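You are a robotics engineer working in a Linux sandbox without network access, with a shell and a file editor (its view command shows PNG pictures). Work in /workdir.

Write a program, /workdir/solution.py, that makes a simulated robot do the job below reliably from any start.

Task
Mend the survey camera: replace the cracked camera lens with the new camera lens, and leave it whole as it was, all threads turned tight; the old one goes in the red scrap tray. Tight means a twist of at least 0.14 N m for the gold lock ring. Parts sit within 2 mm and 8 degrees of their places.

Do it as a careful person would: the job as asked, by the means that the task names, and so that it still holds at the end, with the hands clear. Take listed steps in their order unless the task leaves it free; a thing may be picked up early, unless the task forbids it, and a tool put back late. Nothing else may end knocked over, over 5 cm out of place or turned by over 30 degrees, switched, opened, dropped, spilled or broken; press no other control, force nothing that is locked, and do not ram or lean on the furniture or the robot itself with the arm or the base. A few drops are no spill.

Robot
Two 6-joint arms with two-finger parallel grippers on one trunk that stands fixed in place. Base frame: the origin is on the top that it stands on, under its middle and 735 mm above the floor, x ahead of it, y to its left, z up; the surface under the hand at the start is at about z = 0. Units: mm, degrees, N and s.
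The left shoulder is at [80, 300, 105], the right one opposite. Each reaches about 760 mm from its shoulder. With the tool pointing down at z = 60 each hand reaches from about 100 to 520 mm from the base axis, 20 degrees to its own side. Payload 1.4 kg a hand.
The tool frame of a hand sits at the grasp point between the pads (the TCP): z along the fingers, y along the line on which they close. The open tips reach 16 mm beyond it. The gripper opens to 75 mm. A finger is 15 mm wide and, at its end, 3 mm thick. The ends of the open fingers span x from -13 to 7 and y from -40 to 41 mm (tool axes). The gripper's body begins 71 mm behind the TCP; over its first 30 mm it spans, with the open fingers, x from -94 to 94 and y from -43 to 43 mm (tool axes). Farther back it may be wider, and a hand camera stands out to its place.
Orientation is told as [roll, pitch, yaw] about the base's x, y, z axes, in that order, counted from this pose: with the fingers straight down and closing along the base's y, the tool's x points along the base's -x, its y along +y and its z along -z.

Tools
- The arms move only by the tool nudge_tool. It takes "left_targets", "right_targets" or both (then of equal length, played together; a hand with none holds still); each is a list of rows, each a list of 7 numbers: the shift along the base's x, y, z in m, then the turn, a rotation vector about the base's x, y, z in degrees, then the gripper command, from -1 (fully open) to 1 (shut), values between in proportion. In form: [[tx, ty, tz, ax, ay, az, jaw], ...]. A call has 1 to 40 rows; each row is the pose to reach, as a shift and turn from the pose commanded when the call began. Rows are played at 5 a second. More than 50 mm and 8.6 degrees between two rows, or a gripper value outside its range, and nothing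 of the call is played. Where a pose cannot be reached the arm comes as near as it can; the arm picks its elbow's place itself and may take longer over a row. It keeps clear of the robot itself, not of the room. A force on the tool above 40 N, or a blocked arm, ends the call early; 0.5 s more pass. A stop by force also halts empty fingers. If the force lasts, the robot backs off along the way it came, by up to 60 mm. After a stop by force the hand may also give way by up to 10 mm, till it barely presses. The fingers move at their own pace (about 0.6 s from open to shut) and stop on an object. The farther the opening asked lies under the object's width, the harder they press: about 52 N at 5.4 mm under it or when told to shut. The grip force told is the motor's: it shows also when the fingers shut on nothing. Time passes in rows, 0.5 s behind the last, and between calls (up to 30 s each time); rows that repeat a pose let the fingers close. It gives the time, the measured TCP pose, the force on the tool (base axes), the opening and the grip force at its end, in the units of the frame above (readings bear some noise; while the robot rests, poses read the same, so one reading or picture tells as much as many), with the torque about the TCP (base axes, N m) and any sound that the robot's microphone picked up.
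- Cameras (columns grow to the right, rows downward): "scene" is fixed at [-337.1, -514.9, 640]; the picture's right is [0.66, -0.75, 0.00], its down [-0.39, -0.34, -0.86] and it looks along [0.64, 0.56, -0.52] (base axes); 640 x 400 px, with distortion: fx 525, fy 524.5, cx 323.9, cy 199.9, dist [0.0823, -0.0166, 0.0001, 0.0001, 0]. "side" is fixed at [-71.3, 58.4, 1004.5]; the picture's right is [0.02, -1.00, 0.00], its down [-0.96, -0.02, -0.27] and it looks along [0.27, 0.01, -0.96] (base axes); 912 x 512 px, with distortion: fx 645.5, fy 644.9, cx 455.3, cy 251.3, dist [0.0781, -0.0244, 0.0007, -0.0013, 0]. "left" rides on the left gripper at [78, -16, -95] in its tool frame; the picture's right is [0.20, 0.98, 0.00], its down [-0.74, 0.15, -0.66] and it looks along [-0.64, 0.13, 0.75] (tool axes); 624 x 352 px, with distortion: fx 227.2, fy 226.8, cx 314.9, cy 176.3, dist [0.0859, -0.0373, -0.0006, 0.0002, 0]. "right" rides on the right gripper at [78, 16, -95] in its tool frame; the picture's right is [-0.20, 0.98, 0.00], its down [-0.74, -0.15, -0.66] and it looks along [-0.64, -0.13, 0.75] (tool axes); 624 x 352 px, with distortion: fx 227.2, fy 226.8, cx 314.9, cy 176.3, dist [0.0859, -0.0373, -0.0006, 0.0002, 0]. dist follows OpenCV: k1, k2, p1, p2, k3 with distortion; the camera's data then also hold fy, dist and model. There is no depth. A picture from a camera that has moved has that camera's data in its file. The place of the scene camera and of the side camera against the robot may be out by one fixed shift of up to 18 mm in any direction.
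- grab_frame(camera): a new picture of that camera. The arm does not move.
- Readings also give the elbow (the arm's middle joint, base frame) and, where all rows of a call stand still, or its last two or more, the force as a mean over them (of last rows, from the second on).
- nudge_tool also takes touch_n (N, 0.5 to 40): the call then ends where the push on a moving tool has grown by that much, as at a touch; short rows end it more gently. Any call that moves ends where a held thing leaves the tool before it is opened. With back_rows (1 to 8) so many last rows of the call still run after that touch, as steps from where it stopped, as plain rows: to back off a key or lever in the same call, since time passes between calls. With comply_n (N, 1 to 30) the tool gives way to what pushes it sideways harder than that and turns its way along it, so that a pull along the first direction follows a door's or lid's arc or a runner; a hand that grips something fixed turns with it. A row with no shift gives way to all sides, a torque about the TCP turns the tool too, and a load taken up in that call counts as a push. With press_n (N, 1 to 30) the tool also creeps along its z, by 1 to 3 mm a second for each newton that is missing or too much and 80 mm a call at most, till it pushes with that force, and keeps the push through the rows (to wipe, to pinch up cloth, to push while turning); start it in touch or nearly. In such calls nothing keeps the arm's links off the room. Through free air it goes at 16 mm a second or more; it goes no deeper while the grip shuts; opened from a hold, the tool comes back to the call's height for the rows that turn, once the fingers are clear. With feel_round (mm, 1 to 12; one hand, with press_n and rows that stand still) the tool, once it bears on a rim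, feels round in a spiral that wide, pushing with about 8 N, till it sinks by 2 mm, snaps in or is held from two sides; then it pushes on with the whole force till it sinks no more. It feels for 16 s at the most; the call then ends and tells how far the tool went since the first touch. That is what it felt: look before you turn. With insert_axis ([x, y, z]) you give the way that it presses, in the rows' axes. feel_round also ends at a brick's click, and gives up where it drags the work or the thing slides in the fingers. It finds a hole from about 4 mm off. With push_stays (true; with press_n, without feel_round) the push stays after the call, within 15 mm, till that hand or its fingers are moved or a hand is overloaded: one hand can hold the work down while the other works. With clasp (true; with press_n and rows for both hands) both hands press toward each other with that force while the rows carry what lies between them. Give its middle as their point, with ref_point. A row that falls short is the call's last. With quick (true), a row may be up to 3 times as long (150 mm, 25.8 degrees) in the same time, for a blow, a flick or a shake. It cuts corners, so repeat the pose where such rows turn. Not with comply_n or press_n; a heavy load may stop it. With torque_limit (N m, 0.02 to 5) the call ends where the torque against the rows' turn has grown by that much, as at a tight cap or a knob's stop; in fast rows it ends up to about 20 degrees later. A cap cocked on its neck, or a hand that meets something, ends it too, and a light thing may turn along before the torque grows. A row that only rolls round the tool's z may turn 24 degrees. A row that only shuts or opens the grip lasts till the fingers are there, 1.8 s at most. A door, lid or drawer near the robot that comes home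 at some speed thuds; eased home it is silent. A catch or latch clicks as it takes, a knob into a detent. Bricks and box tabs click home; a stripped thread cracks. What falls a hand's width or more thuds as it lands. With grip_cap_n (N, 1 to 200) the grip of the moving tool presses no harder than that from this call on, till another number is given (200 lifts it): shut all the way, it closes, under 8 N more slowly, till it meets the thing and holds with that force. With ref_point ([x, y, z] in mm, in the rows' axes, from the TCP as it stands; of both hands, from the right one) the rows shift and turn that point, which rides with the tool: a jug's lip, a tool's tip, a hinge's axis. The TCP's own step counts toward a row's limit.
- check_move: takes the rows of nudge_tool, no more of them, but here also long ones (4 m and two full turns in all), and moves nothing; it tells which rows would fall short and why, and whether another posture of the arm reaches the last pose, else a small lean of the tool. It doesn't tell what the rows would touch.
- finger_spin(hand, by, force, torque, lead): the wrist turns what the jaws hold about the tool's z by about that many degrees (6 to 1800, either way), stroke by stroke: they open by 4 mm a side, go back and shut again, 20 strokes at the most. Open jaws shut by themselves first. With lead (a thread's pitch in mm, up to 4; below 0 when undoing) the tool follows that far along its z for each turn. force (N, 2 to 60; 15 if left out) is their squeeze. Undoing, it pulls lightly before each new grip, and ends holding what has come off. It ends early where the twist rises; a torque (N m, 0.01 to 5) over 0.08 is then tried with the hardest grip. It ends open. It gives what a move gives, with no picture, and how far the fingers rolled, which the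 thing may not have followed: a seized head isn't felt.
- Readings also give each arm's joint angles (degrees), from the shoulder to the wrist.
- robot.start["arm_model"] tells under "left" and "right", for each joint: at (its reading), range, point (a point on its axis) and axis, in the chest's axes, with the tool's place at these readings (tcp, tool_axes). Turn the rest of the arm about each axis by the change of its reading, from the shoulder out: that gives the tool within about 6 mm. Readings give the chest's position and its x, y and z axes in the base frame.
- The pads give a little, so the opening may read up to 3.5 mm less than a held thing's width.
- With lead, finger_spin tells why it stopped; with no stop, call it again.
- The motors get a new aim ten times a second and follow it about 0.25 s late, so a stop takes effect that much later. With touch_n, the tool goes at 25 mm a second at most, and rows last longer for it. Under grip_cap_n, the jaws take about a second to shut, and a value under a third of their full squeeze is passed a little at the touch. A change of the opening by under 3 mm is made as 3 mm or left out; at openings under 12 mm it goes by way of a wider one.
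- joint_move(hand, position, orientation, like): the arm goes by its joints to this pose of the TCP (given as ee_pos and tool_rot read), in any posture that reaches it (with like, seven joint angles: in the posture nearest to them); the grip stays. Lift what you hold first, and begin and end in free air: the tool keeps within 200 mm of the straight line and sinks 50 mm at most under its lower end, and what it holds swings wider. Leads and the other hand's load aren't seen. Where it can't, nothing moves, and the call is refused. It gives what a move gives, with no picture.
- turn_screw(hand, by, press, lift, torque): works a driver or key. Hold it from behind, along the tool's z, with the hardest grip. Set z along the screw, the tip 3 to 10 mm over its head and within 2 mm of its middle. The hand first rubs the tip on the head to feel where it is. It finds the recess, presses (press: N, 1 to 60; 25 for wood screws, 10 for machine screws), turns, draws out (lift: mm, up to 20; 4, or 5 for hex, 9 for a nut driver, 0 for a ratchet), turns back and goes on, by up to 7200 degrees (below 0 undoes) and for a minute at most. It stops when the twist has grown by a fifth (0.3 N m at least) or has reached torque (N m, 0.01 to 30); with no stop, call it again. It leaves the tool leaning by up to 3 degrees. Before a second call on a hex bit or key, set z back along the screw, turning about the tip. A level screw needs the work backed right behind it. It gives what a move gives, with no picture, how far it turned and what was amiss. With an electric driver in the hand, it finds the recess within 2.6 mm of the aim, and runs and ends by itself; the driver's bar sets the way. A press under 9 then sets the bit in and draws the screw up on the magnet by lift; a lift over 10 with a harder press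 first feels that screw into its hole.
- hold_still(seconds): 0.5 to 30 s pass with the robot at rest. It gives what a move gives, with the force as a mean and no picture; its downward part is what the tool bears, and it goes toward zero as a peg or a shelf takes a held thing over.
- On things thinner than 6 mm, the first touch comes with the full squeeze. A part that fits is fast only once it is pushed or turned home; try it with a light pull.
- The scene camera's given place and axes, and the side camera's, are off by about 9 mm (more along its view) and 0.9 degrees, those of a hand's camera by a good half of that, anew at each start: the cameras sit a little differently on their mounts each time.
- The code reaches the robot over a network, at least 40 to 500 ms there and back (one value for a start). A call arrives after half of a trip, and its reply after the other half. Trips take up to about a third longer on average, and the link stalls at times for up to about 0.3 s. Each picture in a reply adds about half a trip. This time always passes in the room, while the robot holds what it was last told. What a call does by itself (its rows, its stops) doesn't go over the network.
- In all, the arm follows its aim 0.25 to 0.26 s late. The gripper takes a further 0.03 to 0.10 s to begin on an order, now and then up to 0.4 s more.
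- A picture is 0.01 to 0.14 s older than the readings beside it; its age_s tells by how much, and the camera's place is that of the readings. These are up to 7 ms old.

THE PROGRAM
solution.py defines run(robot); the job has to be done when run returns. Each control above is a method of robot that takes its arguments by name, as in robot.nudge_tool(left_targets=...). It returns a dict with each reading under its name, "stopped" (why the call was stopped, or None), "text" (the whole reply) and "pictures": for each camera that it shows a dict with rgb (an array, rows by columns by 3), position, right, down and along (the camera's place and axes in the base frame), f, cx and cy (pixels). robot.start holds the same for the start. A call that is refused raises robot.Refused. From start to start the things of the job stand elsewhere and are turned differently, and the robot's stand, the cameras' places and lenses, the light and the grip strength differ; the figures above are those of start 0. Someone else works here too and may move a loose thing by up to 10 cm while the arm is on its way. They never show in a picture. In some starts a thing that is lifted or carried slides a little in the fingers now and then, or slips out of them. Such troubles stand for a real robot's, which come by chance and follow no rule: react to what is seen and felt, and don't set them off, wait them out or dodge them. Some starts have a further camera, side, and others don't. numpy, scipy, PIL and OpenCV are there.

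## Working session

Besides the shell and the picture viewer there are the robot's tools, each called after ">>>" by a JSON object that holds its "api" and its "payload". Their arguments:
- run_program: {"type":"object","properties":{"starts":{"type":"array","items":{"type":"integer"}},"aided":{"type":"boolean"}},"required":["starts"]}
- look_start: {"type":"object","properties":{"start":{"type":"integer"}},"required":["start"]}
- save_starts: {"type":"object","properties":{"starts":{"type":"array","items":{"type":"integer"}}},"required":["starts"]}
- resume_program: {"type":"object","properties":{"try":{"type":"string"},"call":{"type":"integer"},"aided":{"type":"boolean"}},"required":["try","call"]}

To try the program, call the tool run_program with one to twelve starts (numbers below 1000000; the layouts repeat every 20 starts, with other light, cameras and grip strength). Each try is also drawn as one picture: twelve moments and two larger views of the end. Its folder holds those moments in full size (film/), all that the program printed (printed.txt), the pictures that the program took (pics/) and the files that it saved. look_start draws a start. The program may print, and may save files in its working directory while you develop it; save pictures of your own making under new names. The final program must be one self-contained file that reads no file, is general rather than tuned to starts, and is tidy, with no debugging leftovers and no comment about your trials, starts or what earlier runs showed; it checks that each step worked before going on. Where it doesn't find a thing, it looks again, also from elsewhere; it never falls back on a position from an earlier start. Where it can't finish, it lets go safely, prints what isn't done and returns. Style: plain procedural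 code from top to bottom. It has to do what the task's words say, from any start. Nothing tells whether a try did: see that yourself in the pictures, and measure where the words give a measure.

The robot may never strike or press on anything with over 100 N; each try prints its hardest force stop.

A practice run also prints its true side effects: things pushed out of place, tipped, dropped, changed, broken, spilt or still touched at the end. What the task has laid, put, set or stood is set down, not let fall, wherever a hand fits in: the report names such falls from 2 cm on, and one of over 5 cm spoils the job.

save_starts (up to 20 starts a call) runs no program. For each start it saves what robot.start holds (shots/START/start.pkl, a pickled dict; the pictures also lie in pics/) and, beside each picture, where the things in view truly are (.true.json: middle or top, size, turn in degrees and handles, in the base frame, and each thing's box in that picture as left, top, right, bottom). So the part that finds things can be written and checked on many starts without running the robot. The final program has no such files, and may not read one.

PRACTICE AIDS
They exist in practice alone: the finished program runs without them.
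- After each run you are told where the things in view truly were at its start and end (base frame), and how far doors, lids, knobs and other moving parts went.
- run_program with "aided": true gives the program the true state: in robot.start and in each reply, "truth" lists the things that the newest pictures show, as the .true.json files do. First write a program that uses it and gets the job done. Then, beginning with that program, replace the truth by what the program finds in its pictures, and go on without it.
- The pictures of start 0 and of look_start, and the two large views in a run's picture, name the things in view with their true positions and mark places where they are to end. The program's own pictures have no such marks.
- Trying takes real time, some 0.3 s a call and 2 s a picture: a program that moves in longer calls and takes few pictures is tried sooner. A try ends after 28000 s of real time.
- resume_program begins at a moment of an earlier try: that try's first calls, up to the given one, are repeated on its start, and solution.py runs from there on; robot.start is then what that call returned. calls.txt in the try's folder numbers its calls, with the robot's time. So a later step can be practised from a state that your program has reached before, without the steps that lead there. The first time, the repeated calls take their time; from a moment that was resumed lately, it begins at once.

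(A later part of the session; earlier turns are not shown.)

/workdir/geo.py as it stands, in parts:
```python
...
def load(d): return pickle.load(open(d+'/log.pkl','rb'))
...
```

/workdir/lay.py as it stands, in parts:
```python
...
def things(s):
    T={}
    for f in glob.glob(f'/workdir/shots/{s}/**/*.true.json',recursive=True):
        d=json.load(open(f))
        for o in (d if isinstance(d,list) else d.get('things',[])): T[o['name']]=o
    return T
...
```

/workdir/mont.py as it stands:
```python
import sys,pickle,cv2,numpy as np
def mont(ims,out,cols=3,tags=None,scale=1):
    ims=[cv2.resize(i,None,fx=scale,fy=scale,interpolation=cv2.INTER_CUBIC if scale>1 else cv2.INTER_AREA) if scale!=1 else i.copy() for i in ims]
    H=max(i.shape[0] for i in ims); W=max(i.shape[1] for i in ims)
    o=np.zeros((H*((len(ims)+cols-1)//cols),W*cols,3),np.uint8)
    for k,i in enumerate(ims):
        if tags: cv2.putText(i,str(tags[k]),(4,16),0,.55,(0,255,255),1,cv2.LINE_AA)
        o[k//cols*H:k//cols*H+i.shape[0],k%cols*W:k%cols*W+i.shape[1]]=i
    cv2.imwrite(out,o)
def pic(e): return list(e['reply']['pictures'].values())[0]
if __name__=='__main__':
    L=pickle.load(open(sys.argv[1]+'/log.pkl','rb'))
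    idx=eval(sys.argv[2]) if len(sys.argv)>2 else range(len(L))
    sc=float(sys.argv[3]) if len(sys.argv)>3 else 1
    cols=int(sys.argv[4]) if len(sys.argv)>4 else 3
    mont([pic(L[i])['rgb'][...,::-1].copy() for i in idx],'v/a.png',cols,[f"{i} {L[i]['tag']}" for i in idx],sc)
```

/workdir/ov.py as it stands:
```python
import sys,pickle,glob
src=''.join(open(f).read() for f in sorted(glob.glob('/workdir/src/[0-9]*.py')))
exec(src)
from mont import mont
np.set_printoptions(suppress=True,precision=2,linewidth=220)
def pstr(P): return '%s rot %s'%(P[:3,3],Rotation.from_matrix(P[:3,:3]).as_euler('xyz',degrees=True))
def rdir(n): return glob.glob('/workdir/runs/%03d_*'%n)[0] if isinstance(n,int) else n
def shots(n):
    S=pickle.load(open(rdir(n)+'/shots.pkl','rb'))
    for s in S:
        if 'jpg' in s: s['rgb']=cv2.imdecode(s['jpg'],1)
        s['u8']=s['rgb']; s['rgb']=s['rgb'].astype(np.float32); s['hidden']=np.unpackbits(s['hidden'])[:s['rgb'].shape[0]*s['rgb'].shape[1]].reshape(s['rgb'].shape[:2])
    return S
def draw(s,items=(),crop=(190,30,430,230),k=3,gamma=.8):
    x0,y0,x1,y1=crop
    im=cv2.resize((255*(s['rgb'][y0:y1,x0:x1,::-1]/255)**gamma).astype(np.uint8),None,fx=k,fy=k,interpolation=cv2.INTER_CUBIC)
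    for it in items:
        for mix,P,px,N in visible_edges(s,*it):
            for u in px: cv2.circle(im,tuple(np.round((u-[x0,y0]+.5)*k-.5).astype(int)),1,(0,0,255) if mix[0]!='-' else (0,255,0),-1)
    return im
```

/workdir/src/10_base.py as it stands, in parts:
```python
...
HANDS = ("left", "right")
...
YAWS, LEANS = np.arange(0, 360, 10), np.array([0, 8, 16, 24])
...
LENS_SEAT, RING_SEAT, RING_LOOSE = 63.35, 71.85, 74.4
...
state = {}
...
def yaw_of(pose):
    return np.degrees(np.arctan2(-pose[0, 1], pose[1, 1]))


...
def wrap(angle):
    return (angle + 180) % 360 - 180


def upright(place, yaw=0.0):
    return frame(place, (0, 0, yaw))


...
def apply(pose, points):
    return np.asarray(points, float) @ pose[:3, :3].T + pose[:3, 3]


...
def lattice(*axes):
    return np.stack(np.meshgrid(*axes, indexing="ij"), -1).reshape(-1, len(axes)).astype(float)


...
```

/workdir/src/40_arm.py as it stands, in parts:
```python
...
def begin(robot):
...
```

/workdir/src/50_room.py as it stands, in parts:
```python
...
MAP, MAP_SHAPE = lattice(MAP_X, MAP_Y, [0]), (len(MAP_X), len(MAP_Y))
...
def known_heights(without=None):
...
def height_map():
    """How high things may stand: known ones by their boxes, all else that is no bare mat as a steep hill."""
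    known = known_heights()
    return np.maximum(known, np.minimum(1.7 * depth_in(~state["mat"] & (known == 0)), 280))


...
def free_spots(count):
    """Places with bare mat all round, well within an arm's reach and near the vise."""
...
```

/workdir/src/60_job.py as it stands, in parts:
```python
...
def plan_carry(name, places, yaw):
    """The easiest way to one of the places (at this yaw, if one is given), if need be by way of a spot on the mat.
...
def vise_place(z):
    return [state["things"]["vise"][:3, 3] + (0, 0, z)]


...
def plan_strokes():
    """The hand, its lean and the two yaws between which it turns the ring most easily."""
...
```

```bash
cd /workdir && cat > t8.py <<'E'
from ov import *
from lay import things
import time
class R: pass
def confirmed(h,p): return True
import ov; ov.confirmed=confirmed
for st in range(20):
    r=R(); r.start=pickle.load(open(f'shots/{st}/start.pkl','rb')); begin(r); T=things(st)
    c=np.array([*T['gold lock ring']['centre'][:2],0.]); th=state['things']
    th['vise']=upright(c); th['ring']=upright(c+[0,0,RING_LOOSE]); th['old lens']=upright(c+[0,0,LENS_SEAT],180)
    th['new lens']=upright([*T['new camera lens']['centre'][:2],0],T['new camera lens']['yaw']-90); th['tray']=upright([*T['red scrap tray']['centre'][:2],0],86)
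    m=(MAP[:,0]>90)&(known_heights().ravel()==0)
    if 'leaflet' in T:
        l=T['leaflet']; p=apply(inv(upright([*l['centre'][:2],0],l['yaw'])),MAP); m&=~((abs(p[:,0])<210)&(p[:,1]>-96))
    state['mat']=m.reshape(MAP_SHAPE); t=time.time()
    out=[st,c[:2].astype(int),plan_strokes()]
    def do(name,places,yaw=None):
        for k in range(3):
            ch,tg,last=plan_carry(name,places,yaw); out.append('| %s %s l%d y%d>%d %s'%(name[:3],HANDS[ch[0]][0],LEANS[ch[1]],wrap(YAWS[ch[2]]),wrap(YAWS[ch[2]]+yaw_of(tg)-yaw_of(th[name])),tg[:2,3].astype(int) if name=='ring' and tg[2,3]==0 or not last else '')); th[name]=tg
            if last: break
    do('ring',free_spots(6)); do('old lens',list(apply(th['tray'],lattice((0,-22,22),(0,-9,9),[4])))); do('new lens',vise_place(LENS_SEAT),180); do('ring',vise_place(RING_LOOSE))
    print(*[o if not isinstance(o,tuple) else '%s l%d %d+%d'%(o[0][0],o[1],wrap(o[2][0]),o[2][1]-o[2][0]) for o in out],'%.1fs'%(time.time()-t))
E
python3 t8.py
```

```text
0 [230 100] l l0 -110+120 | rin l l0 y-90>0 [320 300] | old l l8 y-50>-70  | new l l0 y-10>-108  | rin l l0 y0>-50  0.8s
1 [280  50] l l0 -60+120 | rin l l8 y-90>-70 [160  40] | old r l16 y60>30  | new l l8 y20>-69  | rin l l8 y-70>-50  0.8s
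2 [380   0] l l16 -100+110 | rin r l16 y0>-20 [ 320 -400] | old r l16 y40>10  | new l l16 y10>-61  | rin r l16 y-20>40  0.9s
3 [280 100] l l0 -100+120 | rin l l8 y0>0 [320 300] | old l l8 y-40>-50  | new l l16 y-170>-99  | rin l l8 y0>-40  0.9s
4 [330   0] r l16 -10+120 | rin l l16 y-80>-70 [180 -60] | old r l16 y50>20  | new l l0 y-10>-161  | rin l l16 y-80>-50  0.8s
5 [230   0] r l8 -10+120 | rin l l8 y-90>0 [320 300] | old r l8 y60>30  | new l l8 y-90>-50  | rin l l8 y0>-60  0.8s
6 [280 -50] r l0 30+120 | rin r l8 y90>70 [160 -40] | old r l8 y50>0  | new l l0 y-100>61  | rin r l8 y70>49  0.9s
7 [230 100] l l0 -110+120 | rin l l0 y-90>50 [220 480] | old l l8 y-50>-70  | new l l0 y-30>-46  | rin l l0 y50>-50  0.9s
8 [380   0] r l16 -10+110 | rin l l16 y0>0 [340 300] | old r l16 y40>10  | new l l16 y70>-82  | rin l l16 y0>-40  1.0s
9 [230  50] l l0 -110+120 | rin l l8 y-90>-20 [320 200] | old r l8 y60>40  | new l l0 y40>-165  | rin l l8 y-20>-60  0.9s
10 [230   0] l l8 -110+120 | rin r l8 y90>9 [ 340 -240] | old r l8 y60>30  | new l l0 y-100>46  | rin r l8 y10>60  0.9s
11 [280 100] l l0 -100+120 | rin l l8 y0>0 [320 300] | old l l8 y-40>-50  | new l l0 y80>-147  | rin l l8 y0>-40  0.9s
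12 [330 150] l l0 -100+120 | rin l l8 y0>30 [300 440] | old l l8 y-30>-60  | new l l8 y0>-31  | rin l l8 y30>-30  0.9s
13 [380   0] r l16 -10+110 | rin r l16 y0>-20 [ 320 -400] | old r l16 y40>10  | new l l16 y-120>-16  | rin r l16 y-20>40  0.9s
14 [330 -50] r l8 -20+120 | rin r l8 y0>-30 [ 300 -440] | old r l8 y40>0  | new r l8 y130>38  | rin r l8 y-30>40  0.9s
15 [230   0] r l8 -10+120 | rin l l8 y-90>0 [320 300] | old r l8 y60>30  | new r l16 y170>38  | rin l l8 y0>-60  0.9s
16 [380 100] l l8 -100+120 | rin l l8 y0>0 [340 300] | old l l16 y-30>-50  | new l l16 y-10>-30 [240 180] | new l l0 y-90>83  | rin l l8 y0>-30  1.5s
17 [230   0] l l8 -110+120 | rin r l8 y90>9 [ 340 -260] | old r l8 y60>30  | new l l0 y-110>52  | rin r l8 y10>60  0.8s
18 [280   0] r l8 -10+120 | rin l l8 y-90>0 [320 300] | old r l8 y50>20  | new l l8 y-130>-49  | rin l l8 y0>-50  0.9s
19 [280 -50] r l0 30+120 | rin r l8 y90>70 [160 -40] | old r l8 y50>0  | new r l8 y-20>94  | rin r l8 y70>49  0.9s
```

>>> {"api": "run_program", "payload": {"starts": [0], "aided": true}}

```text
start 0: the program ran to its end; ended at 622 s after 403 calls; force stops 0; side effects: none; picture: runs/015_start0/film.png
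truly, at the start (base frame, mm): new camera lens middle [150.0, 25.0, 20.0], turned 8.0 degrees; gold lock ring middle [230.0, 100.0, 79.0], turned -90.0 degrees; cracked camera lens middle [230.0, 100.0, 83.0], turned -90.0 degrees; optic scrap top [200.0, -135.0, 4.0], turned -94.0 degrees; black cell carrier middle [470.0, -420.0, 49.0], turned -100.0 degrees; leaflet middle [512.0, 142.0, 133.0], turned -90.0 degrees; red motor arm middle [570.0, -220.0, 25.0], turned 170.0 degrees; red scrap tray middle [200.0, -135.0, 15.0], turned -94.0 degrees
truly, at the end (base frame, mm): new camera lens middle [230.0, 100.0, 83.0], turned -89.0 degrees; gold lock ring middle [230.0, 100.0, 79.0], turned 174.0 degrees; cracked camera lens middle [202.0, -110.0, 24.0], turned -110.0 degrees; optic scrap top [200.0, -135.0, 4.0], turned -94.0 degrees; black cell carrier middle [470.0, -420.0, 49.0], turned -100.0 degrees; red scrap tray middle [200.0, -135.0, 15.0], turned -94.0 degrees; leaflet middle [512.0, 142.0, 133.0], turned -90.0 degrees; red motor arm middle [570.0, -220.0, 25.0], turned 170.0 degrees
1085.5659728422963
calls 403 looks 62 real 304 cpu 13 clock 622.0 setbacks 1
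```

```bash
cd /workdir && grep -v "\.move" runs/015_start0/log.txt | cut -c1-230
```

```text
   0 survey
   2   look 0 left sure <[272.8 328.6 141.5] y8.2 t2.3> jump (1.60, 2.32) F [ 3.5 -1.1  0.6] gap 74.9 gold[230, 100, 79] y-90 t0 crack[230, 100, 83] y-90 t0 new[150, 25, 20] y8 t0
   4   look 1 left sure <[250.5 207.6 139.1] y-35.3 t1.6> jump (5.68, 1.34) F [-0.6  0.9 -1.7] gap 74.9 gold[230, 100, 79] y-90 t0 crack[230, 100, 83] y-90 t0 new[150, 25, 20] y8 t0
   6   look 2 left sure <[174.  115.4 140.9] y-83.0 t0.7> jump (1.26, 0.18) F [-1.7  1.2 -1.6] gap 74.9 gold[230, 100, 79] y-90 t0 crack[230, 100, 83] y-90 t0 new[150, 25, 20] y8 t0
   6   park left
   9   look 3 right sure <[ 272.8 -325.6  141.9] y-7.3 t1.5> jump (3.00, 1.71) F [ 2.2 -0.2  1.2] gap 74.9 gold[230, 100, 79] y-90 t0 crack[230, 100, 83] y-90 t0 new[150, 25, 20] y8 t0
  11   look 4 right sure <[ 247.7 -200.   138.6] y35.9 t0.9> jump (1.00, 0.83) F [ 0.2  1.2 -0.2] gap 74.9 gold[230, 100, 79] y-90 t0 crack[230, 100, 83] y-90 t0 new[150, 25, 20] y8 t0
  13   look 5 right sure <[ 176.1 -120.8  139.7] y82.6 t0.6> jump (1.73, 0.36) F [1.6 2.4 0.2] gap 74.9 gold[230, 100, 79] y-90 t0 crack[230, 100, 83] y-90 t0 new[150, 25, 20] y8 t0
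  13 measure_vise
  13   view [230.3 100.4]
  16     look 6 right sure <[229.9  97.7 138.3] y60.8 t23.3> jump (2.17, 0.74) F [-2.  -4.4 -1.3] gap 74.9 gold[230, 100, 79] y-90 t0 crack[230, 100, 83] y-90 t0 new[150, 25, 20] y8 t0
  16    -> shot
  16   refit old lens shot 2 -> <[229.9 101.4  63.4] y-0.0 t0.0> share 0.61
  16   mark_yaw shot <[229.9 101.4  63.4] y-0.0 t0.0> -> (178.14, 49.92)
  16 unscrew 1210.00
  16   park right
  20   plan_strokes -> (left, 0, (250, 370))
  23   look 7 left sure <[232.7 102.4 140.2] y-49.6 t0.9> jump (0.77, 0.05) F [-2.5  2.5 -1.6] gap 68.1 gold[230, 100, 79] y-90 t0 crack[230, 100, 83] y-90 t0 new[150, 25, 20] y8 t0
  23   refit ring shot 4 3 -> <[230.3 100.9  72.1] y-0.0 t0.0> share 0.88
  25   look 8 left sure <[229.8 100.9  93.7] y-50.2 t0.6> jump (0.80, 0.11) F [0.  1.  2.1] gap 68.1 gold[230, 100, 79] y-90 t0 crack[230, 100, 83] y-90 t0 new[150, 25, 20] y8 t0
  26   swing left -59.79 -> (58.50, True)
  27   look 9 left sure <[228.1 100.3  91.3] y-108.6 t0.5> jump (0.98, 0.35) F [ 2.6 -1.   1. ] gap 68.1 gold[230, 100, 79] y-90 t0 crack[230, 100, 83] y-90 t0 new[150, 25, 20] y8 t0
  27   refit ring shot 3 2 -> <[230.3 100.4  71.7] y-0.0 t0.0> share 0.80
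  32   swing left 120 0.33 -> (118.58, True)
  34   look 10 left sure <[231.5 100.5  90.3] y8.5 t0.7> jump (1.08, 0.33) F [ 0.9 -0.4 -0.3] gap 68.1 gold[230, 100, 80] y28 t0 crack[230, 100, 83] y-90 t0 new[150, 25, 20] y8 t0
  36   swing left -118.47 -> (117.22, True)
  42   swing left 120 0.33 -> (119.34, True)
  45   swing left -118.98 -> (117.76, True)
  51   swing left 120 0.33 -> (118.51, True)
  54   swing left -119.06 -> (118.01, True)
  55   look 11 left sure <[228.9  99.2  92.2] y-108.8 t0.5> jump (0.49, 0.15) F [ 1.2 -2.3  0. ] gap 67.6 gold[230, 100, 80] y-94 t0 crack[230, 100, 83] y-90 t0 new[150, 25, 20] y8 t0
  55   refit ring shot 3 2 -> <[230.3 100.4  72.6] y-0.0 t0.0> share 0.84
  59   swing left 120 0.33 -> (118.38, True)
  62   swing left -118.97 -> (118.00, True)
  66   swing left 120 0.33 -> (118.47, True)
  69   swing left -118.66 -> (116.97, True)
  74   swing left 120 0.33 -> (118.59, True)
  77   swing left -118.87 -> (117.59, True)
  78   look 12 left sure <[229.3 101.7  91.6] y-108.8 t0.3> jump (0.23, 0.10) F [ 1.9 -2.4  1.3] gap 67.9 gold[230, 100, 81] y-99 t0 crack[230, 100, 83] y-90 t0 new[150, 25, 20] y8 t0
  78   refit ring shot 3 2 -> <[230.3 100.4  73.7] y-0.0 t0.0> share 0.82
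  84   swing left 120 0.33 -> (119.00, True)
  87   swing left -119.20 -> (118.11, True)
  93   swing left 120 0.33 -> (118.41, True)
  96   swing left -119.30 -> (118.32, True)
 101   swing left 120 0.33 -> (118.08, True)
 104   swing left -118.87 -> (117.48, True)
 105   look 13 left sure <[229.2 100.4  95. ] y-108.6 t0.5> jump (0.38, 0.05) F [ 2.6 -1.8  1.1] gap 68.1 gold[230, 100, 82] y-103 t0 crack[230, 100, 83] y-90 t0 new[150, 25, 20] y8 t0
 105   refit ring shot 3 2 -> <[230.4 100.4  74.6] y-0.0 t0.0> share 0.81
 111   swing left 120 0.33 -> (119.10, True)
 114   swing left -119.33 -> (118.10, True)
 120   swing left 120 0.33 -> (118.68, True)
 122   swing left -60.00 -> (58.74, True)
 123 bring ring <lambda>
 123   plan_carry ring ([320. 300.   0.], [300. 420.   0.], [ 320. -260.    0.], [100. -40.   0.], [220. 480.   0.]) None -> ((0, 0, 27), <[220. 480.   0.] y140.0 t0.0>, True)
 125   take ring (0, 0, 27)
 127     look 14 left sure <[231.2 100.2 141. ] y-89.7 t0.0> jump (0.53, 0.14) F [ 1.7 -1.6  0.1] gap 67.9 gold[230, 100, 82] y134 t0 crack[230, 100, 83] y-90 t0 new[150, 25, 20] y8 t0
 127     refit ring shot 4 3 -> <[230.1 100.2  74.4] y-0.0 t0.0> share 0.82
 131     look 15 left sure <[229.7  99.3  95.9] y-90.5 t0.3> jump (1.20, 0.33) F [-0.1  0.9  1.3] gap 67.9 gold[230, 100, 82] y134 t0 crack[230, 100, 83] y-90 t0 new[150, 25, 20] y8 t0
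 131     refit ring shot 3 3 -> <[230.2 100.2  74.6] y-0.0 t0.0> share 0.79
 136     look 16 left sure <[230.8  99.1  92.9] y-90.0 t0.4> jump (0.60, 0.15) F [-2.2  2.4  0.3] gap 49.1 gold[230, 100, 82] y134 t0 crack[230, 100, 83] y-90 t0 new[150, 25, 20] y8 t0
 136     refit ring shot 3 3 -> <[230.9 100.1  74.2] y-0.0 t0.0> share 0.68
 142     slide left <[230.8  99.1 126.9] y-90.0 t0.4> 6 16 -> True
 143     look 17 left sure <[230.8  99.1 126.4] y-90.0 t0.4> jump (0.53, 0.05) F [-0.3 -0.2 -2.4] gap 49.1 gold[230, 100, 116] y134 t0 crack[230, 100, 83] y-90 t0 new[150, 25, 20] y8 t0
 143     grip change [-0.13 -0.22  0.12  0.52 -0.69 -0.  ] 0.84
 143   plan_carry ring ([320. 300.   0.], [300. 420.   0.], [ 320. -260.    0.], [100. -40.   0.], [220. 480.   0.]) None -> ((0, 0, 27), <[220. 480.   0.] y140.0 t0.0>, True)
 144   put <[220. 480.   0.] y140.0 t0.0>
 147     look 18 left sure <[220.7 483.7 141.1] y49.4 t0.0> jump (1.81, 0.32) F [1.  2.8 1.3] gap 49.1 gold[220, 482, 131] y-86 t0 crack[230, 100, 83] y-90 t0 new[150, 25, 20] y8 t0
 147     grip change [-0.13 -0.07  0.18  0.46 -0.49 -0.  ] 0.94
 147     aim <[220. 480.   0.] y140.0 t0.0> shot -> <[220. 480.   0.] y140.0 t0.0>
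 149     look 19 left sure <[220.8 478.9  54.4] y50.0 t0.1> jump (0.61, 0.14) F [-0.4  0.5  1.9] gap 49.1 gold[220, 478, 44] y-86 t0 crack[230, 100, 83] y-90 t0 new[150, 25, 20] y8 t0
 149     grip change [ 0.   -0.11 -0.13  0.45 -0.45 -0.  ] 0.97
 149     aim <[220. 480.   0.] y140.0 t0.0> shot -> <[220. 480.   0.] y140.0 t0.0>
 151     lower <[220. 480.   0.] y140.0 t0.0> 0
 153       slide left <[220.7 480.7  21.7] y50.0 t0.4> 2.50 9 -> True
 154       slide left <[220.7 480.7  21.7] y50.0 t0.4> 5 9 -> True
 157       slide left <[220.7 480.7  12.7] y50.0 t0.4> 2.50 5 -> False
 157      -> -1.62
 160     look 20 left sure <[223.5 479.9  46.6] y49.8 t0.5> jump (1.65, 0.16) F [ 0.8  0.5 -1.4] gap 68.1 gold[221, 478, 7] y-86 t0 crack[230, 100, 83] y-90 t0 new[150, 25, 20] y8 t0
 160     refit ring shot 4 0 -> <[220.8 478.7   0. ] y140.0 t0.0> share 0.93
 160 bring old lens tray_places
 160   plan_carry old lens ([ 200.05 -134.43    4.  ], [ 209.02 -135.04    4.  ], [ 191.07 -133.81    4.  ], [ 198.54 -156.37    4.  ], [ 207.51 -156.99    4.  ]) None -> ((0, 1, 31), <[ 201.6 -112.5    4. ] y-20.0 t0.0>, True)
 162   take old lens (0, 1, 31)
 165     look 21 left sure <[224.5 104.7 142.4] y-49.6 t7.9> jump (2.18, 0.21) F [ 1.7 -1.5  1.2] gap 50.2 gold[221, 478, 7] y-86 t0 crack[230, 100, 83] y-90 t0 new[150, 25, 20] y8 t0
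 165     refit old lens shot 4 3 -> <[230.8 100.4  62.9] y-0.0 t0.0> share 0.83
 165     mark_yaw shot <[230.8 100.4  62.9] y-0.0 t0.0> -> (180.26, 63.38)
 169     look 22 left sure <[231.1  99.8 102.2] y-50.2 t8.0> jump (1.37, 0.31) F [0.1 0.  2.1] gap 50.2 gold[221, 478, 7] y-86 t0 crack[230, 100, 83] y-90 t0 new[150, 25, 20] y8 t0
 169     refit old lens shot 3 3 -> <[230.1 100.7  63.8] y-0.0 t0.0> share 0.78
 169     mark_yaw shot <[230.1 100.7  63.8] y-0.0 t0.0> -> (180.77, 65.64)
 173     look 23 left sure <[229.6 101.9 102.8] y-50.0 t8.2> jump (1.24, 0.12) F [ 0.4  0.1 -0.3] gap 28.9 gold[221, 478, 7] y-86 t0 crack[230, 100, 83] y-90 t0 new[150, 25, 20] y8 t0
 173     refit old lens shot 3 3 -> <[230.7 100.8  63.6] y-0.0 t0.0> share 0.72
 173     mark_yaw shot <[230.7 100.8  63.6] y-0.0 t0.0> -> (181.26, 52.96)
 177     slide left <[229.6 101.9 124.8] y-50.0 t8.2> 6 16 -> True
 178     look 24 left sure <[229.6 102.  124.7] y-50.0 t8.2> jump (0.46, 0.11) F [ 0.4 -0.1 -2.1] gap 28.9 gold[221, 478, 7] y-86 t0 crack[230, 100, 105] y-90 t0 new[150, 25, 20] y8 t0
 178     grip change [ 6.81 -1.18 -6.07  1.21  3.59 -0.19] 0.53
 178   plan_carry old lens ([ 200.05 -134.43    4.  ], [ 209.02 -135.04    4.  ], [ 191.07 -133.81    4.  ], [ 198.54 -156.37    4.  ], [ 207.51 -156.99    4.  ]) None -> ((0, 1, 31), <[ 201.6 -112.5    4. ] y160.7 t0.0>, True)
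 179   put <[ 201.6 -112.5    4. ] y160.7 t0.0>
 181     look 25 left sure <[ 196.8 -111.3  141.7] y-70.4 t12.5> jump (1.25, 0.25) F [-2.5  6.3 -4.1] gap 28.9 gold[221, 478, 7] y-86 t0 crack[197, -115, 122] y-111 t4 new[150, 25, 20] y8 t0
 181     grip change [-0.11 -0.37  0.14  0.72  0.02 -0.1 ] 0.56
 181     EXC refit Setback('the tray is not where it was') share 0.55
 181   recover
 181   view [ 200.05 -134.43]
 184     look 26 left sure <[ 201.6 -129.9  135.3] y-78.7 t22.4> jump (1.83, 0.36) F [ 2.2 -3.6  1.4] gap 28.9 gold[221, 478, 7] y-86 t0 crack[203, -137, 116] y-120 t14 new[150, 25, 20] y8 t0
 184    -> shot
 184   plan_carry old lens ([ 199.92 -133.5     4.  ], [ 208.9  -134.08    4.  ], [ 190.94 -132.92    4.  ], [ 198.49 -155.45    4.  ], [ 207.47 -156.04    4.  ]) None -> ((0, 1, 31), <[ 201.3 -111.5    4. ] y160.7 t0.0>, True)
 185   put <[ 201.3 -111.5    4. ] y160.7 t0.0>
 187     look 27 left sure <[ 200.4 -115.2  145. ] y-71.7 t13.8> jump (2.25, 0.40) F [-2.2  5.6 -3.7] gap 28.9 gold[221, 478, 7] y-86 t0 crack[201, -119, 125] y-112 t5 new[150, 25, 20] y8 t0
 187     grip change [-0.1  -0.28  0.14  0.61  0.09 -0.09] 0.55
 187     refit tray shot 10 -> <[ 200.1 -136.     0. ] y86.3 t0.0> share 0.80
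 187     aim <[ 201.3 -111.5    4. ] y160.7 t0.0> shot -> <[ 201.3 -111.5    4. ] y160.7 t0.0>
 189     look 28 left sure <[ 199.9 -106.9   79.1] y-70.1 t7.6> jump (0.57, 0.07) F [-0.3 -0.3  0.7] gap 28.9 gold[221, 478, 7] y-86 t0 crack[200, -109, 59] y-110 t1 new[150, 25, 20] y8 t0
 189     grip change [ 0.18 -0.3  -0.28  0.52  0.05 -0.07] 0.65
 189     refit tray shot 10 -> <[ 200.3 -136.1    0. ] y85.9 t0.0> share 0.69
 189     aim <[ 201.3 -111.5    4. ] y160.7 t0.0> shot -> <[ 201.3 -111.5    4. ] y160.7 t0.0>
 193     lower <[ 201.3 -111.5    4. ] y160.7 t0.0> 0
 197       slide left <[ 200.7 -110.1   46.2] y-70.0 t8.2> 2.50 9 -> True
 197       slide left <[ 200.7 -110.1   46.2] y-70.0 t8.2> 5 9 -> True
 200       slide left <[ 200.7 -110.1   37.2] y-70.0 t8.2> 2.50 5 -> False
 200      -> -0.75
 203     look 29 left sure <[ 203.8 -114.9   58.8] y-69.8 t9.2> jump (1.06, 0.21) F [-0.9  2.2 -1.8] gap 49.9 gold[221, 478, 7] y-86 t0 crack[202, -110, 24] y-110 t0 new[150, 25, 20] y8 t0
 203     refit old lens shot 4 0 -> <[ 201.9 -109.9    4. ] y160.7 t0.0> share 0.68
 203 bring new lens <lambda> 179.77
 203   plan_carry new lens ([229.89 101.18  63.35]) 179.77 -> ((0, 0, 20), <[229.9 101.2  63.4] y179.8 t0.0>, True)
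 205   take new lens (0, 0, 20)
 207     look 30 left sure <[147.8  27.3 140.9] y-159.7 t0.9> jump (0.90, 0.24) F [ 1.3 -2.5 -0.1] gap 49.9 gold[221, 478, 7] y-86 t0 crack[202, -110, 24] y-110 t0 new[150, 25, 20] y8 t0
 207     refit new lens shot 12 0 -> <[149.9  25.1   0. ] y-0.0 t0.0> share 0.87
 207     mark_yaw shot <[149.9  25.1   0. ] y-0.0 t0.0> -> (276.86, 51.39)
 209     look 31 left sure <[148.6  27.3  73.7] y-160.5 t0.2> jump (1.22, 0.35) F [ 0.  -0.9  0.7] gap 49.9 gold[221, 478, 7] y-86 t0 crack[202, -110, 24] y-110 t0 new[150, 25, 20] y8 t0
 209     refit new lens shot 5 0 -> <[149.7  25.    0. ] y-0.0 t0.0> share 0.86
 209     mark_yaw shot <[149.7  25.    0. ] y-0.0 t0.0> -> (276.44, 49.86)
 214     look 32 left sure <[150.8  26.   40.9] y-160.0 t0.2> jump (0.57, 0.11) F [-1.6 -1.   1.4] gap 49.9 gold[221, 478, 7] y-86 t0 crack[202, -110, 24] y-110 t0 new[150, 25, 20] y8 t0
 214     refit new lens shot 3 0 -> <[149.6  24.9   0. ] y-0.0 t0.0> share 0.83
 214     mark_yaw shot <[149.6  24.9   0. ] y-0.0 t0.0> -> (277.03, 26.80)
 217     look 33 left sure <[150.9  26.   35.8] y-159.9 t0.2> jump (1.12, 0.18) F [ 1.1 -1.8 -0.2] gap 28.9 gold[221, 478, 7] y-86 t0 crack[202, -110, 24] y-110 t0 new[149, 25, 20] y8 t0
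 217     refit new lens shot 3 0 -> <[149.5  25.5   0. ] y-0.0 t0.0> share 0.55
 217     mark_yaw shot <[149.5  25.5   0. ] y-0.0 t0.0> -> (276.36, 17.70)
 219     slide left <[150.9  26.   57.8] y-159.9 t0.2> 12 16 -> True
 220     look 34 left sure <[151.3  23.9  57.5] y-159.7 t0.2> jump (0.46, 0.17) F [-0.9  1.7 -2.6] gap 28.9 gold[221, 478, 7] y-86 t0 crack[202, -110, 24] y-110 t0 new[150, 23, 41] y8 t0
 220     grip change [ 0.52 -0.29 -0.58  0.5   0.15  0.  ] 0.66
 220   plan_carry new lens ([229.89 101.18  63.35]) 179.77 -> ((0, 0, 20), <[100. 100.   0.] y36.6 t0.0>, False)
 221   put <[100. 100.   0.] y36.6 t0.0>
 224     look 35 left sure <[ 99.  102.4 140.7] y-40.4 t0.2> jump (1.08, 0.37) F [ 0.7 -3.1  1. ] gap 28.9 gold[221, 478, 7] y-86 t0 crack[202, -110, 24] y-110 t0 new[100, 101, 124] y128 t0
 224     grip change [ 0.48 -0.15 -0.46  0.23  0.19 -0.  ] 0.84
 224     aim <[100. 100.   0.] y36.6 t0.0> shot -> <[100. 100.   0.] y36.6 t0.0>
 226     look 36 left sure <[ 99.2 102.1  72.1] y-39.9 t0.2> jump (0.93, 0.04) F [0.1 0.  1.4] gap 28.9 gold[221, 478, 7] y-86 t0 crack[202, -110, 24] y-110 t0 new[100, 100, 56] y128 t0
 226     grip change [ 0.76 -0.18 -1.02  0.42  0.13  0.  ] 0.66
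 226     aim <[100. 100.   0.] y36.6 t0.0> shot -> <[100. 100.   0.] y36.6 t0.0>
 227     lower <[100. 100.   0.] y36.6 t0.0> 0
 229       slide left <[ 98.8 101.   38.8] y-39.9 t0.2> 2.50 9 -> True
 229       slide left <[ 98.8 101.   38.8] y-39.9 t0.2> 5 9 -> True
 231       slide left <[ 98.8 101.   29.8] y-39.9 t0.2> 2.50 5 -> False
 231      -> -0.26
 234     look 37 left sure <[99.4 99.5 55.7] y-39.6 t0.5> jump (0.95, 0.21) F [-0.1 -0.4 -2.4] gap 49.9 gold[221, 478, 7] y-86 t0 crack[202, -110, 24] y-110 t0 new[100, 99, 20] y128 t0
 234     refit new lens shot 4 0 -> <[100.6  99.6   0. ] y36.6 t0.0> share 0.78
 234   plan_carry new lens ([229.89 101.18  63.35]) 179.77 -> ((0, 0, 23), <[229.9 101.2  63.4] y179.8 t0.0>, True)
 236   take new lens (0, 0, 23)
 238     look 38 left sure <[ 98.5  98.7 141.1] y-129.5 t0.5> jump (0.61, 0.28) F [ 1.4 -2.5  1.3] gap 49.9 gold[221, 478, 7] y-86 t0 crack[202, -110, 24] y-110 t0 new[100, 99, 20] y128 t0
 238     refit new lens shot 12 0 -> <[100.5  99.6   0. ] y36.6 t0.0> share 0.95
 238     mark_yaw shot <[100.5  99.6   0. ] y36.6 t0.0> -> (38.11, 53.31)
 240     look 39 left sure <[ 98.8 104.1  75.4] y-130.2 t0.6> jump (0.90, 0.20) F [-1.   0.   1.9] gap 49.9 gold[221, 478, 7] y-86 t0 crack[202, -110, 24] y-110 t0 new[100, 99, 20] y128 t0
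 240     refit new lens shot 5 0 -> <[100.4  99.5   0. ] y36.6 t0.0> share 0.92
 240     mark_yaw shot <[100.4  99.5   0. ] y36.6 t0.0> -> (37.45, 63.50)
 243     look 40 left sure <[101.1  98.4  37.6] y-130.2 t0.1> jump (0.60, 0.18) F [-0.4  0.6  1.1] gap 49.9 gold[221, 478, 7] y-86 t0 crack[202, -110, 24] y-110 t0 new[100, 99, 20] y128 t0
 243     refit new lens shot 3 0 -> <[100.2  99.5   0. ] y36.6 t0.0> share 0.87
 243     mark_yaw shot <[100.2  99.5   0. ] y36.6 t0.0> -> (37.69, 66.07)
 247     look 41 left sure <[101.3  98.2  38.3] y-130.1 t0.1> jump (0.64, 0.13) F [-0.9 -1.7  0.3] gap 28.9 gold[221, 478, 7] y-86 t0 crack[202, -110, 24] y-110 t0 new[101, 98, 20] y129 t0
 247     refit new lens shot 3 0 -> <[101.3  98.1   0. ] y36.6 t0.0> share 0.82
 247     mark_yaw shot <[101.3  98.1   0. ] y36.6 t0.0> -> (38.43, 68.53)
 249     slide left <[101.3  98.2  60.3] y-130.1 t0.1> 12 16 -> True
 250     look 42 left sure <[101.3  98.8  60.2] y-130.1 t0.3> jump (0.65, 0.14) F [ 0.3  0.1 -3.2] gap 28.9 gold[221, 478, 7] y-86 t0 crack[202, -110, 24] y-110 t0 new[101, 99, 42] y129 t0
 250     grip change [ 0.77 -0.03 -0.62 -0.05  0.37  0.  ] 0.85
 250   plan_carry new lens ([229.89 101.18  63.35]) 179.77 -> ((0, 0, 23), <[229.9 101.2  63.4] y179.8 t0.0>, True)
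 251   put <[229.9 101.2  63.4] y179.8 t0.0>
 254     look 43 left sure <[228.7 103.7 141.1] y11.1 t0.5> jump (1.66, 0.31) F [-2.7  2.5 -2. ] gap 28.9 gold[221, 478, 7] y-86 t0 crack[202, -110, 24] y-110 t0 new[228, 103, 123] y-90 t0
 254     grip change [ 0.64  0.21 -0.49 -0.27  0.37  0.  ] 0.44
 254     aim <[229.9 101.2  63.4] y179.8 t0.0> shot -> <[230.  101.   63.4] y179.8 t0.0>
 257     look 44 left sure <[230.9 101.6 123.3] y11.9 t0.3> jump (1.02, 0.23) F [-0.5  0.5  0.9] gap 28.9 gold[221, 478, 7] y-86 t0 crack[202, -110, 24] y-110 t0 new[231, 100, 105] y-89 t0
 257     grip change [ 0.28 -0.14 -0.23  0.3   0.14  0.  ] 0.42
 257     aim <[230.  101.   63.4] y179.8 t0.0> shot -> <[230.1 100.9  63.4] y179.8 t0.0>
 257     lower <[230.1 100.9  63.4] y179.8 t0.0> 14.65
 261       slide left <[230.  100.8 112.3] y11.7 t0.1> 2.50 9 -> True
 263       slide left <[230.  100.8 104.6] y11.7 t0.1> 5 9 -> True
 265       slide left <[230.  100.8  95.6] y11.7 t0.1> 2.50 5 -> False
 265      -> -0.75
 268     look 45 left sure <[231.7  99.  119.9] y11.7 t0.3> jump (1.05, 0.06) F [ 0.2  0.5 -1. ] gap 49.9 gold[221, 478, 7] y-86 t0 crack[202, -110, 24] y-110 t0 new[230, 100, 83] y-89 t0
 268     refit new lens shot 4 3 -> <[230.2 100.8  63. ] y179.8 t0.0> share 0.78
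 268 bring ring <lambda>
 268   plan_carry ring ([230.07 100.85  74.4 ]) None -> ((0, 0, 5), <[230.1 100.9  74.4] y40.0 t0.0>, True)
 270   take ring (0, 0, 5)
 273     look 46 left sure <[220.6 477.9 142.3] y50.3 t0.2> jump (0.47, 0.12) F [1.9 2.3 0.8] gap 67.9 gold[221, 478, 7] y-86 t0 crack[202, -110, 24] y-110 t0 new[230, 100, 83] y-89 t0
 273     refit ring shot 12 0 -> <[220.7 478.7   0. ] y140.0 t0.0> share 0.82
 275     look 47 left sure <[219.9 477.   56.6] y50.2 t0.4> jump (0.93, 0.06) F [ 0.1 -0.4  1.3] gap 67.9 gold[221, 478, 7] y-86 t0 crack[202, -110, 24] y-110 t0 new[230, 100, 83] y-89 t0
 275     refit ring shot 5 0 -> <[220.7 478.7   0. ] y140.0 t0.0> share 0.91
 278     look 48 left sure <[221.1 479.3  19.1] y49.8 t0.1> jump (0.46, 0.13) F [0.6 0.1 1.3] gap 67.9 gold[221, 478, 7] y-86 t0 crack[202, -110, 24] y-110 t0 new[230, 100, 83] y-89 t0
 278     refit ring shot 3 0 -> <[220.7 478.7   0. ] y140.0 t0.0> share 0.93
 280     look 49 left sure <[220.9 479.9  17.9] y49.6 t0.3> jump (0.28, 0.09) F [-1.5 -1.8  0. ] gap 49.1 gold[220, 479, 7] y-86 t0 crack[202, -110, 24] y-110 t0 new[230, 100, 83] y-89 t0
 280     refit ring shot 3 0 -> <[220.7 479.4   0. ] y140.0 t0.0> share 0.96
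 284     slide left <[220.9 479.9  51.9] y49.6 t0.3> 12 16 -> True
 285     look 50 left sure <[221.  479.9  52.1] y49.6 t0.4> jump (0.49, 0.11) F [ 0.2  0.2 -2.5] gap 49.1 gold[220, 479, 41] y-86 t0 crack[202, -110, 24] y-110 t0 new[230, 100, 83] y-89 t0
 285     grip change [-0.64  0.08  0.96  0.13 -0.56 -0.  ] 0.97
 285   plan_carry ring ([230.07 100.85  74.4 ]) None -> ((0, 0, 5), <[230.1 100.9  74.4] y40.0 t0.0>, True)
 286   put <[230.1 100.9  74.4] y40.0 t0.0>
 289     look 51 left sure <[230.   99.2 141.9] y-50.0 t0.5> jump (1.04, 0.24) F [-3.4  2.3 -2.4] gap 49.1 gold[230, 99, 131] y174 t0 crack[202, -110, 24] y-110 t0 new[230, 100, 83] y-89 t0
 289     grip change [-0.01  0.09  0.39 -0.13  0.22  0.  ] 0.85
 289     aim <[230.1 100.9  74.4] y40.0 t0.0> shot -> <[230.1 100.9  74.4] y40.0 t0.0>
 292     look 52 left sure <[230.6 101.1 125.3] y-50.7 t0.3> jump (0.31, 0.26) F [ 1.1 -1.4  1.3] gap 49.1 gold[230, 101, 114] y174 t0 crack[202, -110, 24] y-110 t0 new[230, 100, 83] y-89 t0
 292     grip change [-0.6   0.06  0.99 -0.03 -0.22 -0.  ] 0.90
 292     aim <[230.1 100.9  74.4] y40.0 t0.0> shot -> <[230.1 100.9  74.4] y40.0 t0.0>
 292     lower <[230.1 100.9  74.4] y40.0 t0.0> 27.05
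 297       slide left <[230.5 100.5 115.3] y-50.4 t0.3> 2.50 9 -> True
 301       slide left <[230.5 100.5  95.3] y-50.4 t0.3> 5 9 -> True
 304       slide left <[230.5 100.5  86.3] y-50.4 t0.3> 2.50 5 -> False
 304      -> -0.46
 307     look 53 left sure <[231.8  99.3 121.6] y-50.2 t0.6> jump (0.21, 0.12) F [-0.6  0.1 -1.8] gap 68.1 gold[230, 100, 82] y174 t0 crack[202, -110, 24] y-110 t0 new[230, 100, 83] y-89 t0
 307     refit ring shot 4 3 -> <[230.5 100.7  74.5] y40.0 t0.0> share 0.94
 307 screw_down
 309   plan_strokes -> (left, 0, (250, 370))
 311   look 54 left sure <[230.4 101.1 141.7] y-50.3 t0.2> jump (0.54, 0.18) F [-2.6  1.7 -1.7] gap 68.1 gold[230, 100, 82] y174 t0 crack[202, -110, 24] y-110 t0 new[230, 100, 83] y-89 t0
 311   refit ring shot 4 3 -> <[230.4 100.7  74.6] y40.0 t0.0> share 0.89
 313   look 55 left sure <[228.4 102.4  96. ] y-50.4 t0.6> jump (0.49, 0.24) F [ 0.4 -0.5  1.4] gap 68.1 gold[230, 100, 82] y174 t0 crack[202, -110, 24] y-110 t0 new[230, 100, 83] y-89 t0
 314   swing left 60.36 -> (59.54, True)
 315   look 56 left sure <[229.4 100.2  93.5] y9.1 t0.9> jump (0.60, 0.20) F [ 2.  -2.9  0.5] gap 68.1 gold[230, 100, 82] y174 t0 crack[202, -110, 24] y-110 t0 new[230, 100, 83] y-89 t0
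 315   refit ring shot 3 2 -> <[230.3 100.9  74.4] y40.0 t0.0> share 0.91
 319   swing left -120 -2.50 -> (118.28, True)
 319   twist_on left -> 0.01
 321   look 57 left sure <[230.9 100.7  92.4] y-108.1 t0.5> jump (0.74, 0.29) F [-0.7 -0.2 -1. ] gap 68.1 gold[230, 100, 82] y57 t0 crack[202, -110, 24] y-110 t0 new[230, 100, 83] y-89 t0
 323   swing left 118.09 -> (116.57, True)
 327   swing left -120 -2.50 -> (118.56, True)
 327   twist_on left -> 0.07
 330   swing left 118.58 -> (117.16, True)
 334   swing left -120 -2.50 -> (118.04, True)
 334   twist_on left -> 0.03
 337   swing left 118.78 -> (117.76, True)
 338   look 58 left sure <[229.6 102.9  92.1] y8.8 t0.3> jump (0.37, 0.35) F [ 2.2 -2.6  0.8] gap 68.1 gold[230, 100, 81] y-180 t0 crack[202, -110, 24] y-110 t0 new[230, 100, 83] y-89 t0
 338   refit ring shot 3 2 -> <[230.3 100.8  73.5] y40.0 t0.0> share 0.90
 343   swing left -120 -2.50 -> (118.08, True)
 343   twist_on left -> 0.05
 346   swing left 118.55 -> (117.19, True)
 350   swing left -120 -2.50 -> (117.99, True)
 350   twist_on left -> 0.08
 353   swing left 118.85 -> (117.69, True)
 357   swing left -120 -2.50 -> (118.39, True)
 357   twist_on left -> 0.05
 360   swing left 118.75 -> (117.39, True)
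 361   look 59 left sure <[228.5 102.2  91.2] y8.7 t0.2> jump (0.28, 0.09) F [ 1.9 -2.7  0.7] gap 68.1 gold[230, 100, 80] y-173 t0 crack[202, -110, 24] y-110 t0 new[230, 100, 83] y-89 t0
 361   refit ring shot 3 2 -> <[230.3 100.8  72.5] y40.0 t0.0> share 0.92
 366   swing left -120 -2.50 -> (118.39, True)
 366   twist_on left -> 0.08
 369   swing left 118.68 -> (117.19, True)
 373   swing left -120 -2.50 -> (118.49, True)
 373   twist_on left -> 0.05
 376   swing left 118.68 -> (117.39, True)
 380   swing left -120 -2.50 -> (118.07, True)
 380   twist_on left -> 0.15
 383   swing left 118.58 -> (117.07, True)
 384   look 60 left sure <[232.1 102.3  89.8] y8.6 t0.2> jump (0.19, 0.11) F [ 1.  -1.5 -0.2] gap 67.9 gold[230, 100, 79] y-168 t0 crack[202, -110, 24] y-110 t0 new[230, 100, 83] y-89 t0
 384   refit ring shot 3 2 -> <[230.2 100.8  71.6] y40.0 t0.0> share 0.91
 387   !! nudge_tool stopped in row 3 (left hand): the torque grew by the amount asked; the commanded pose is now the measured one
 387   swing left -120 -2.50 -> (9.70, False)
 388   swing left -1.50 -> (0.20, True)
 388   twist_on left -> -0.10
 389   swing left -1.50 -> (0.31, True)
 389   twist_on left -> 0.16
 390   swing left -1.50 -> (0.80, True)
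 390   twist_on left -> 0.28
 391   swing left -1.50 -> (1.10, True)
 391   twist_on left -> 0.32
 392   swing left -1.50 -> (1.80, True)
 392   twist_on left -> 0.29
 393   swing left -1.50 -> (0.90, True)
 393   twist_on left -> 0.28
 394   swing left -1.50 -> (1.50, True)
 394   twist_on left -> 0.30
 395   swing left -1.50 -> (1.60, True)
 395   twist_on left -> 0.24
 396   swing left -1.50 -> (1.59, True)
 396   twist_on left -> 0.31
 397   swing left -1.50 -> (1.30, True)
 397   twist_on left -> 0.32
 399   swing left -38.12 -> (37.88, True)
 400   look 61 left sure <[231.1 101.   91.3] y-49.6 t1.0> jump (1.60, 0.25) F [-2.   3.6 -0.2] gap 68.1 gold[230, 100, 79] y174 t0 crack[202, -110, 24] y-110 t0 new[230, 100, 83] y-89 t0
 400   refit ring shot 3 3 -> <[230.3 100.7  71.8] y40.0 t0.0> share 0.96
 401  -> 1085.57
 401 park left
```

View /workdir/runs/015_start0/film.png

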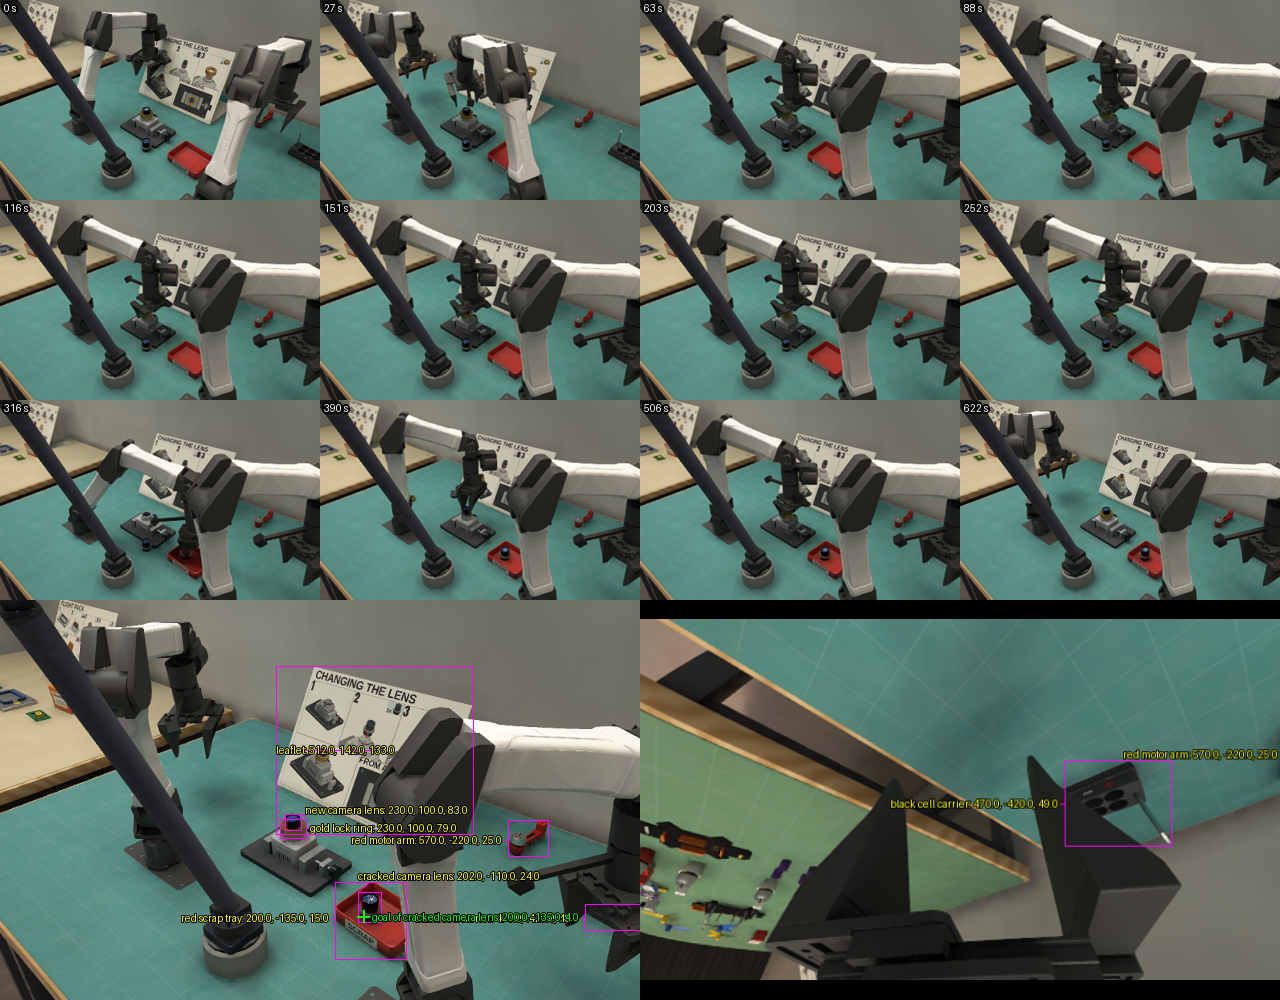

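```bash
cd /workdir && cat > t9.py <<'E'
from ov import *
S=shots(15); st=pickle.load(open(rdir(15)+'/state.pkl','rb')); state.update(st)
ims=[]
for i in (24,28,33,43,44,42):
    s=S[i]; P=s['tool']@s['held']['grip'] if s['held'] else s['things']['new lens']
    ims.append(draw(s,[(P,held_lens_outline)],crop=(250,70,390,200),k=4))
a=np.vstack([np.hstack(ims[:3]),np.hstack(ims[3:])])
cv2.imwrite('v/a.png',a)
H=height_map(); m=cv2.applyColorMap(np.uint8(np.clip(H,0,255)),cv2.COLORMAP_TURBO)[::-1,::-1]
b=np.hstack([draw(S[i],[(S[i]['things']['tray'],tray_outline)],crop=(200,0,440,215),k=2) for i in (25,28)]+[cv2.resize(m,None,fx=2,fy=2,interpolation=0)])
cv2.imwrite('v/b.png',b)
E
python3 t9.py
```

```text
(no output)
```

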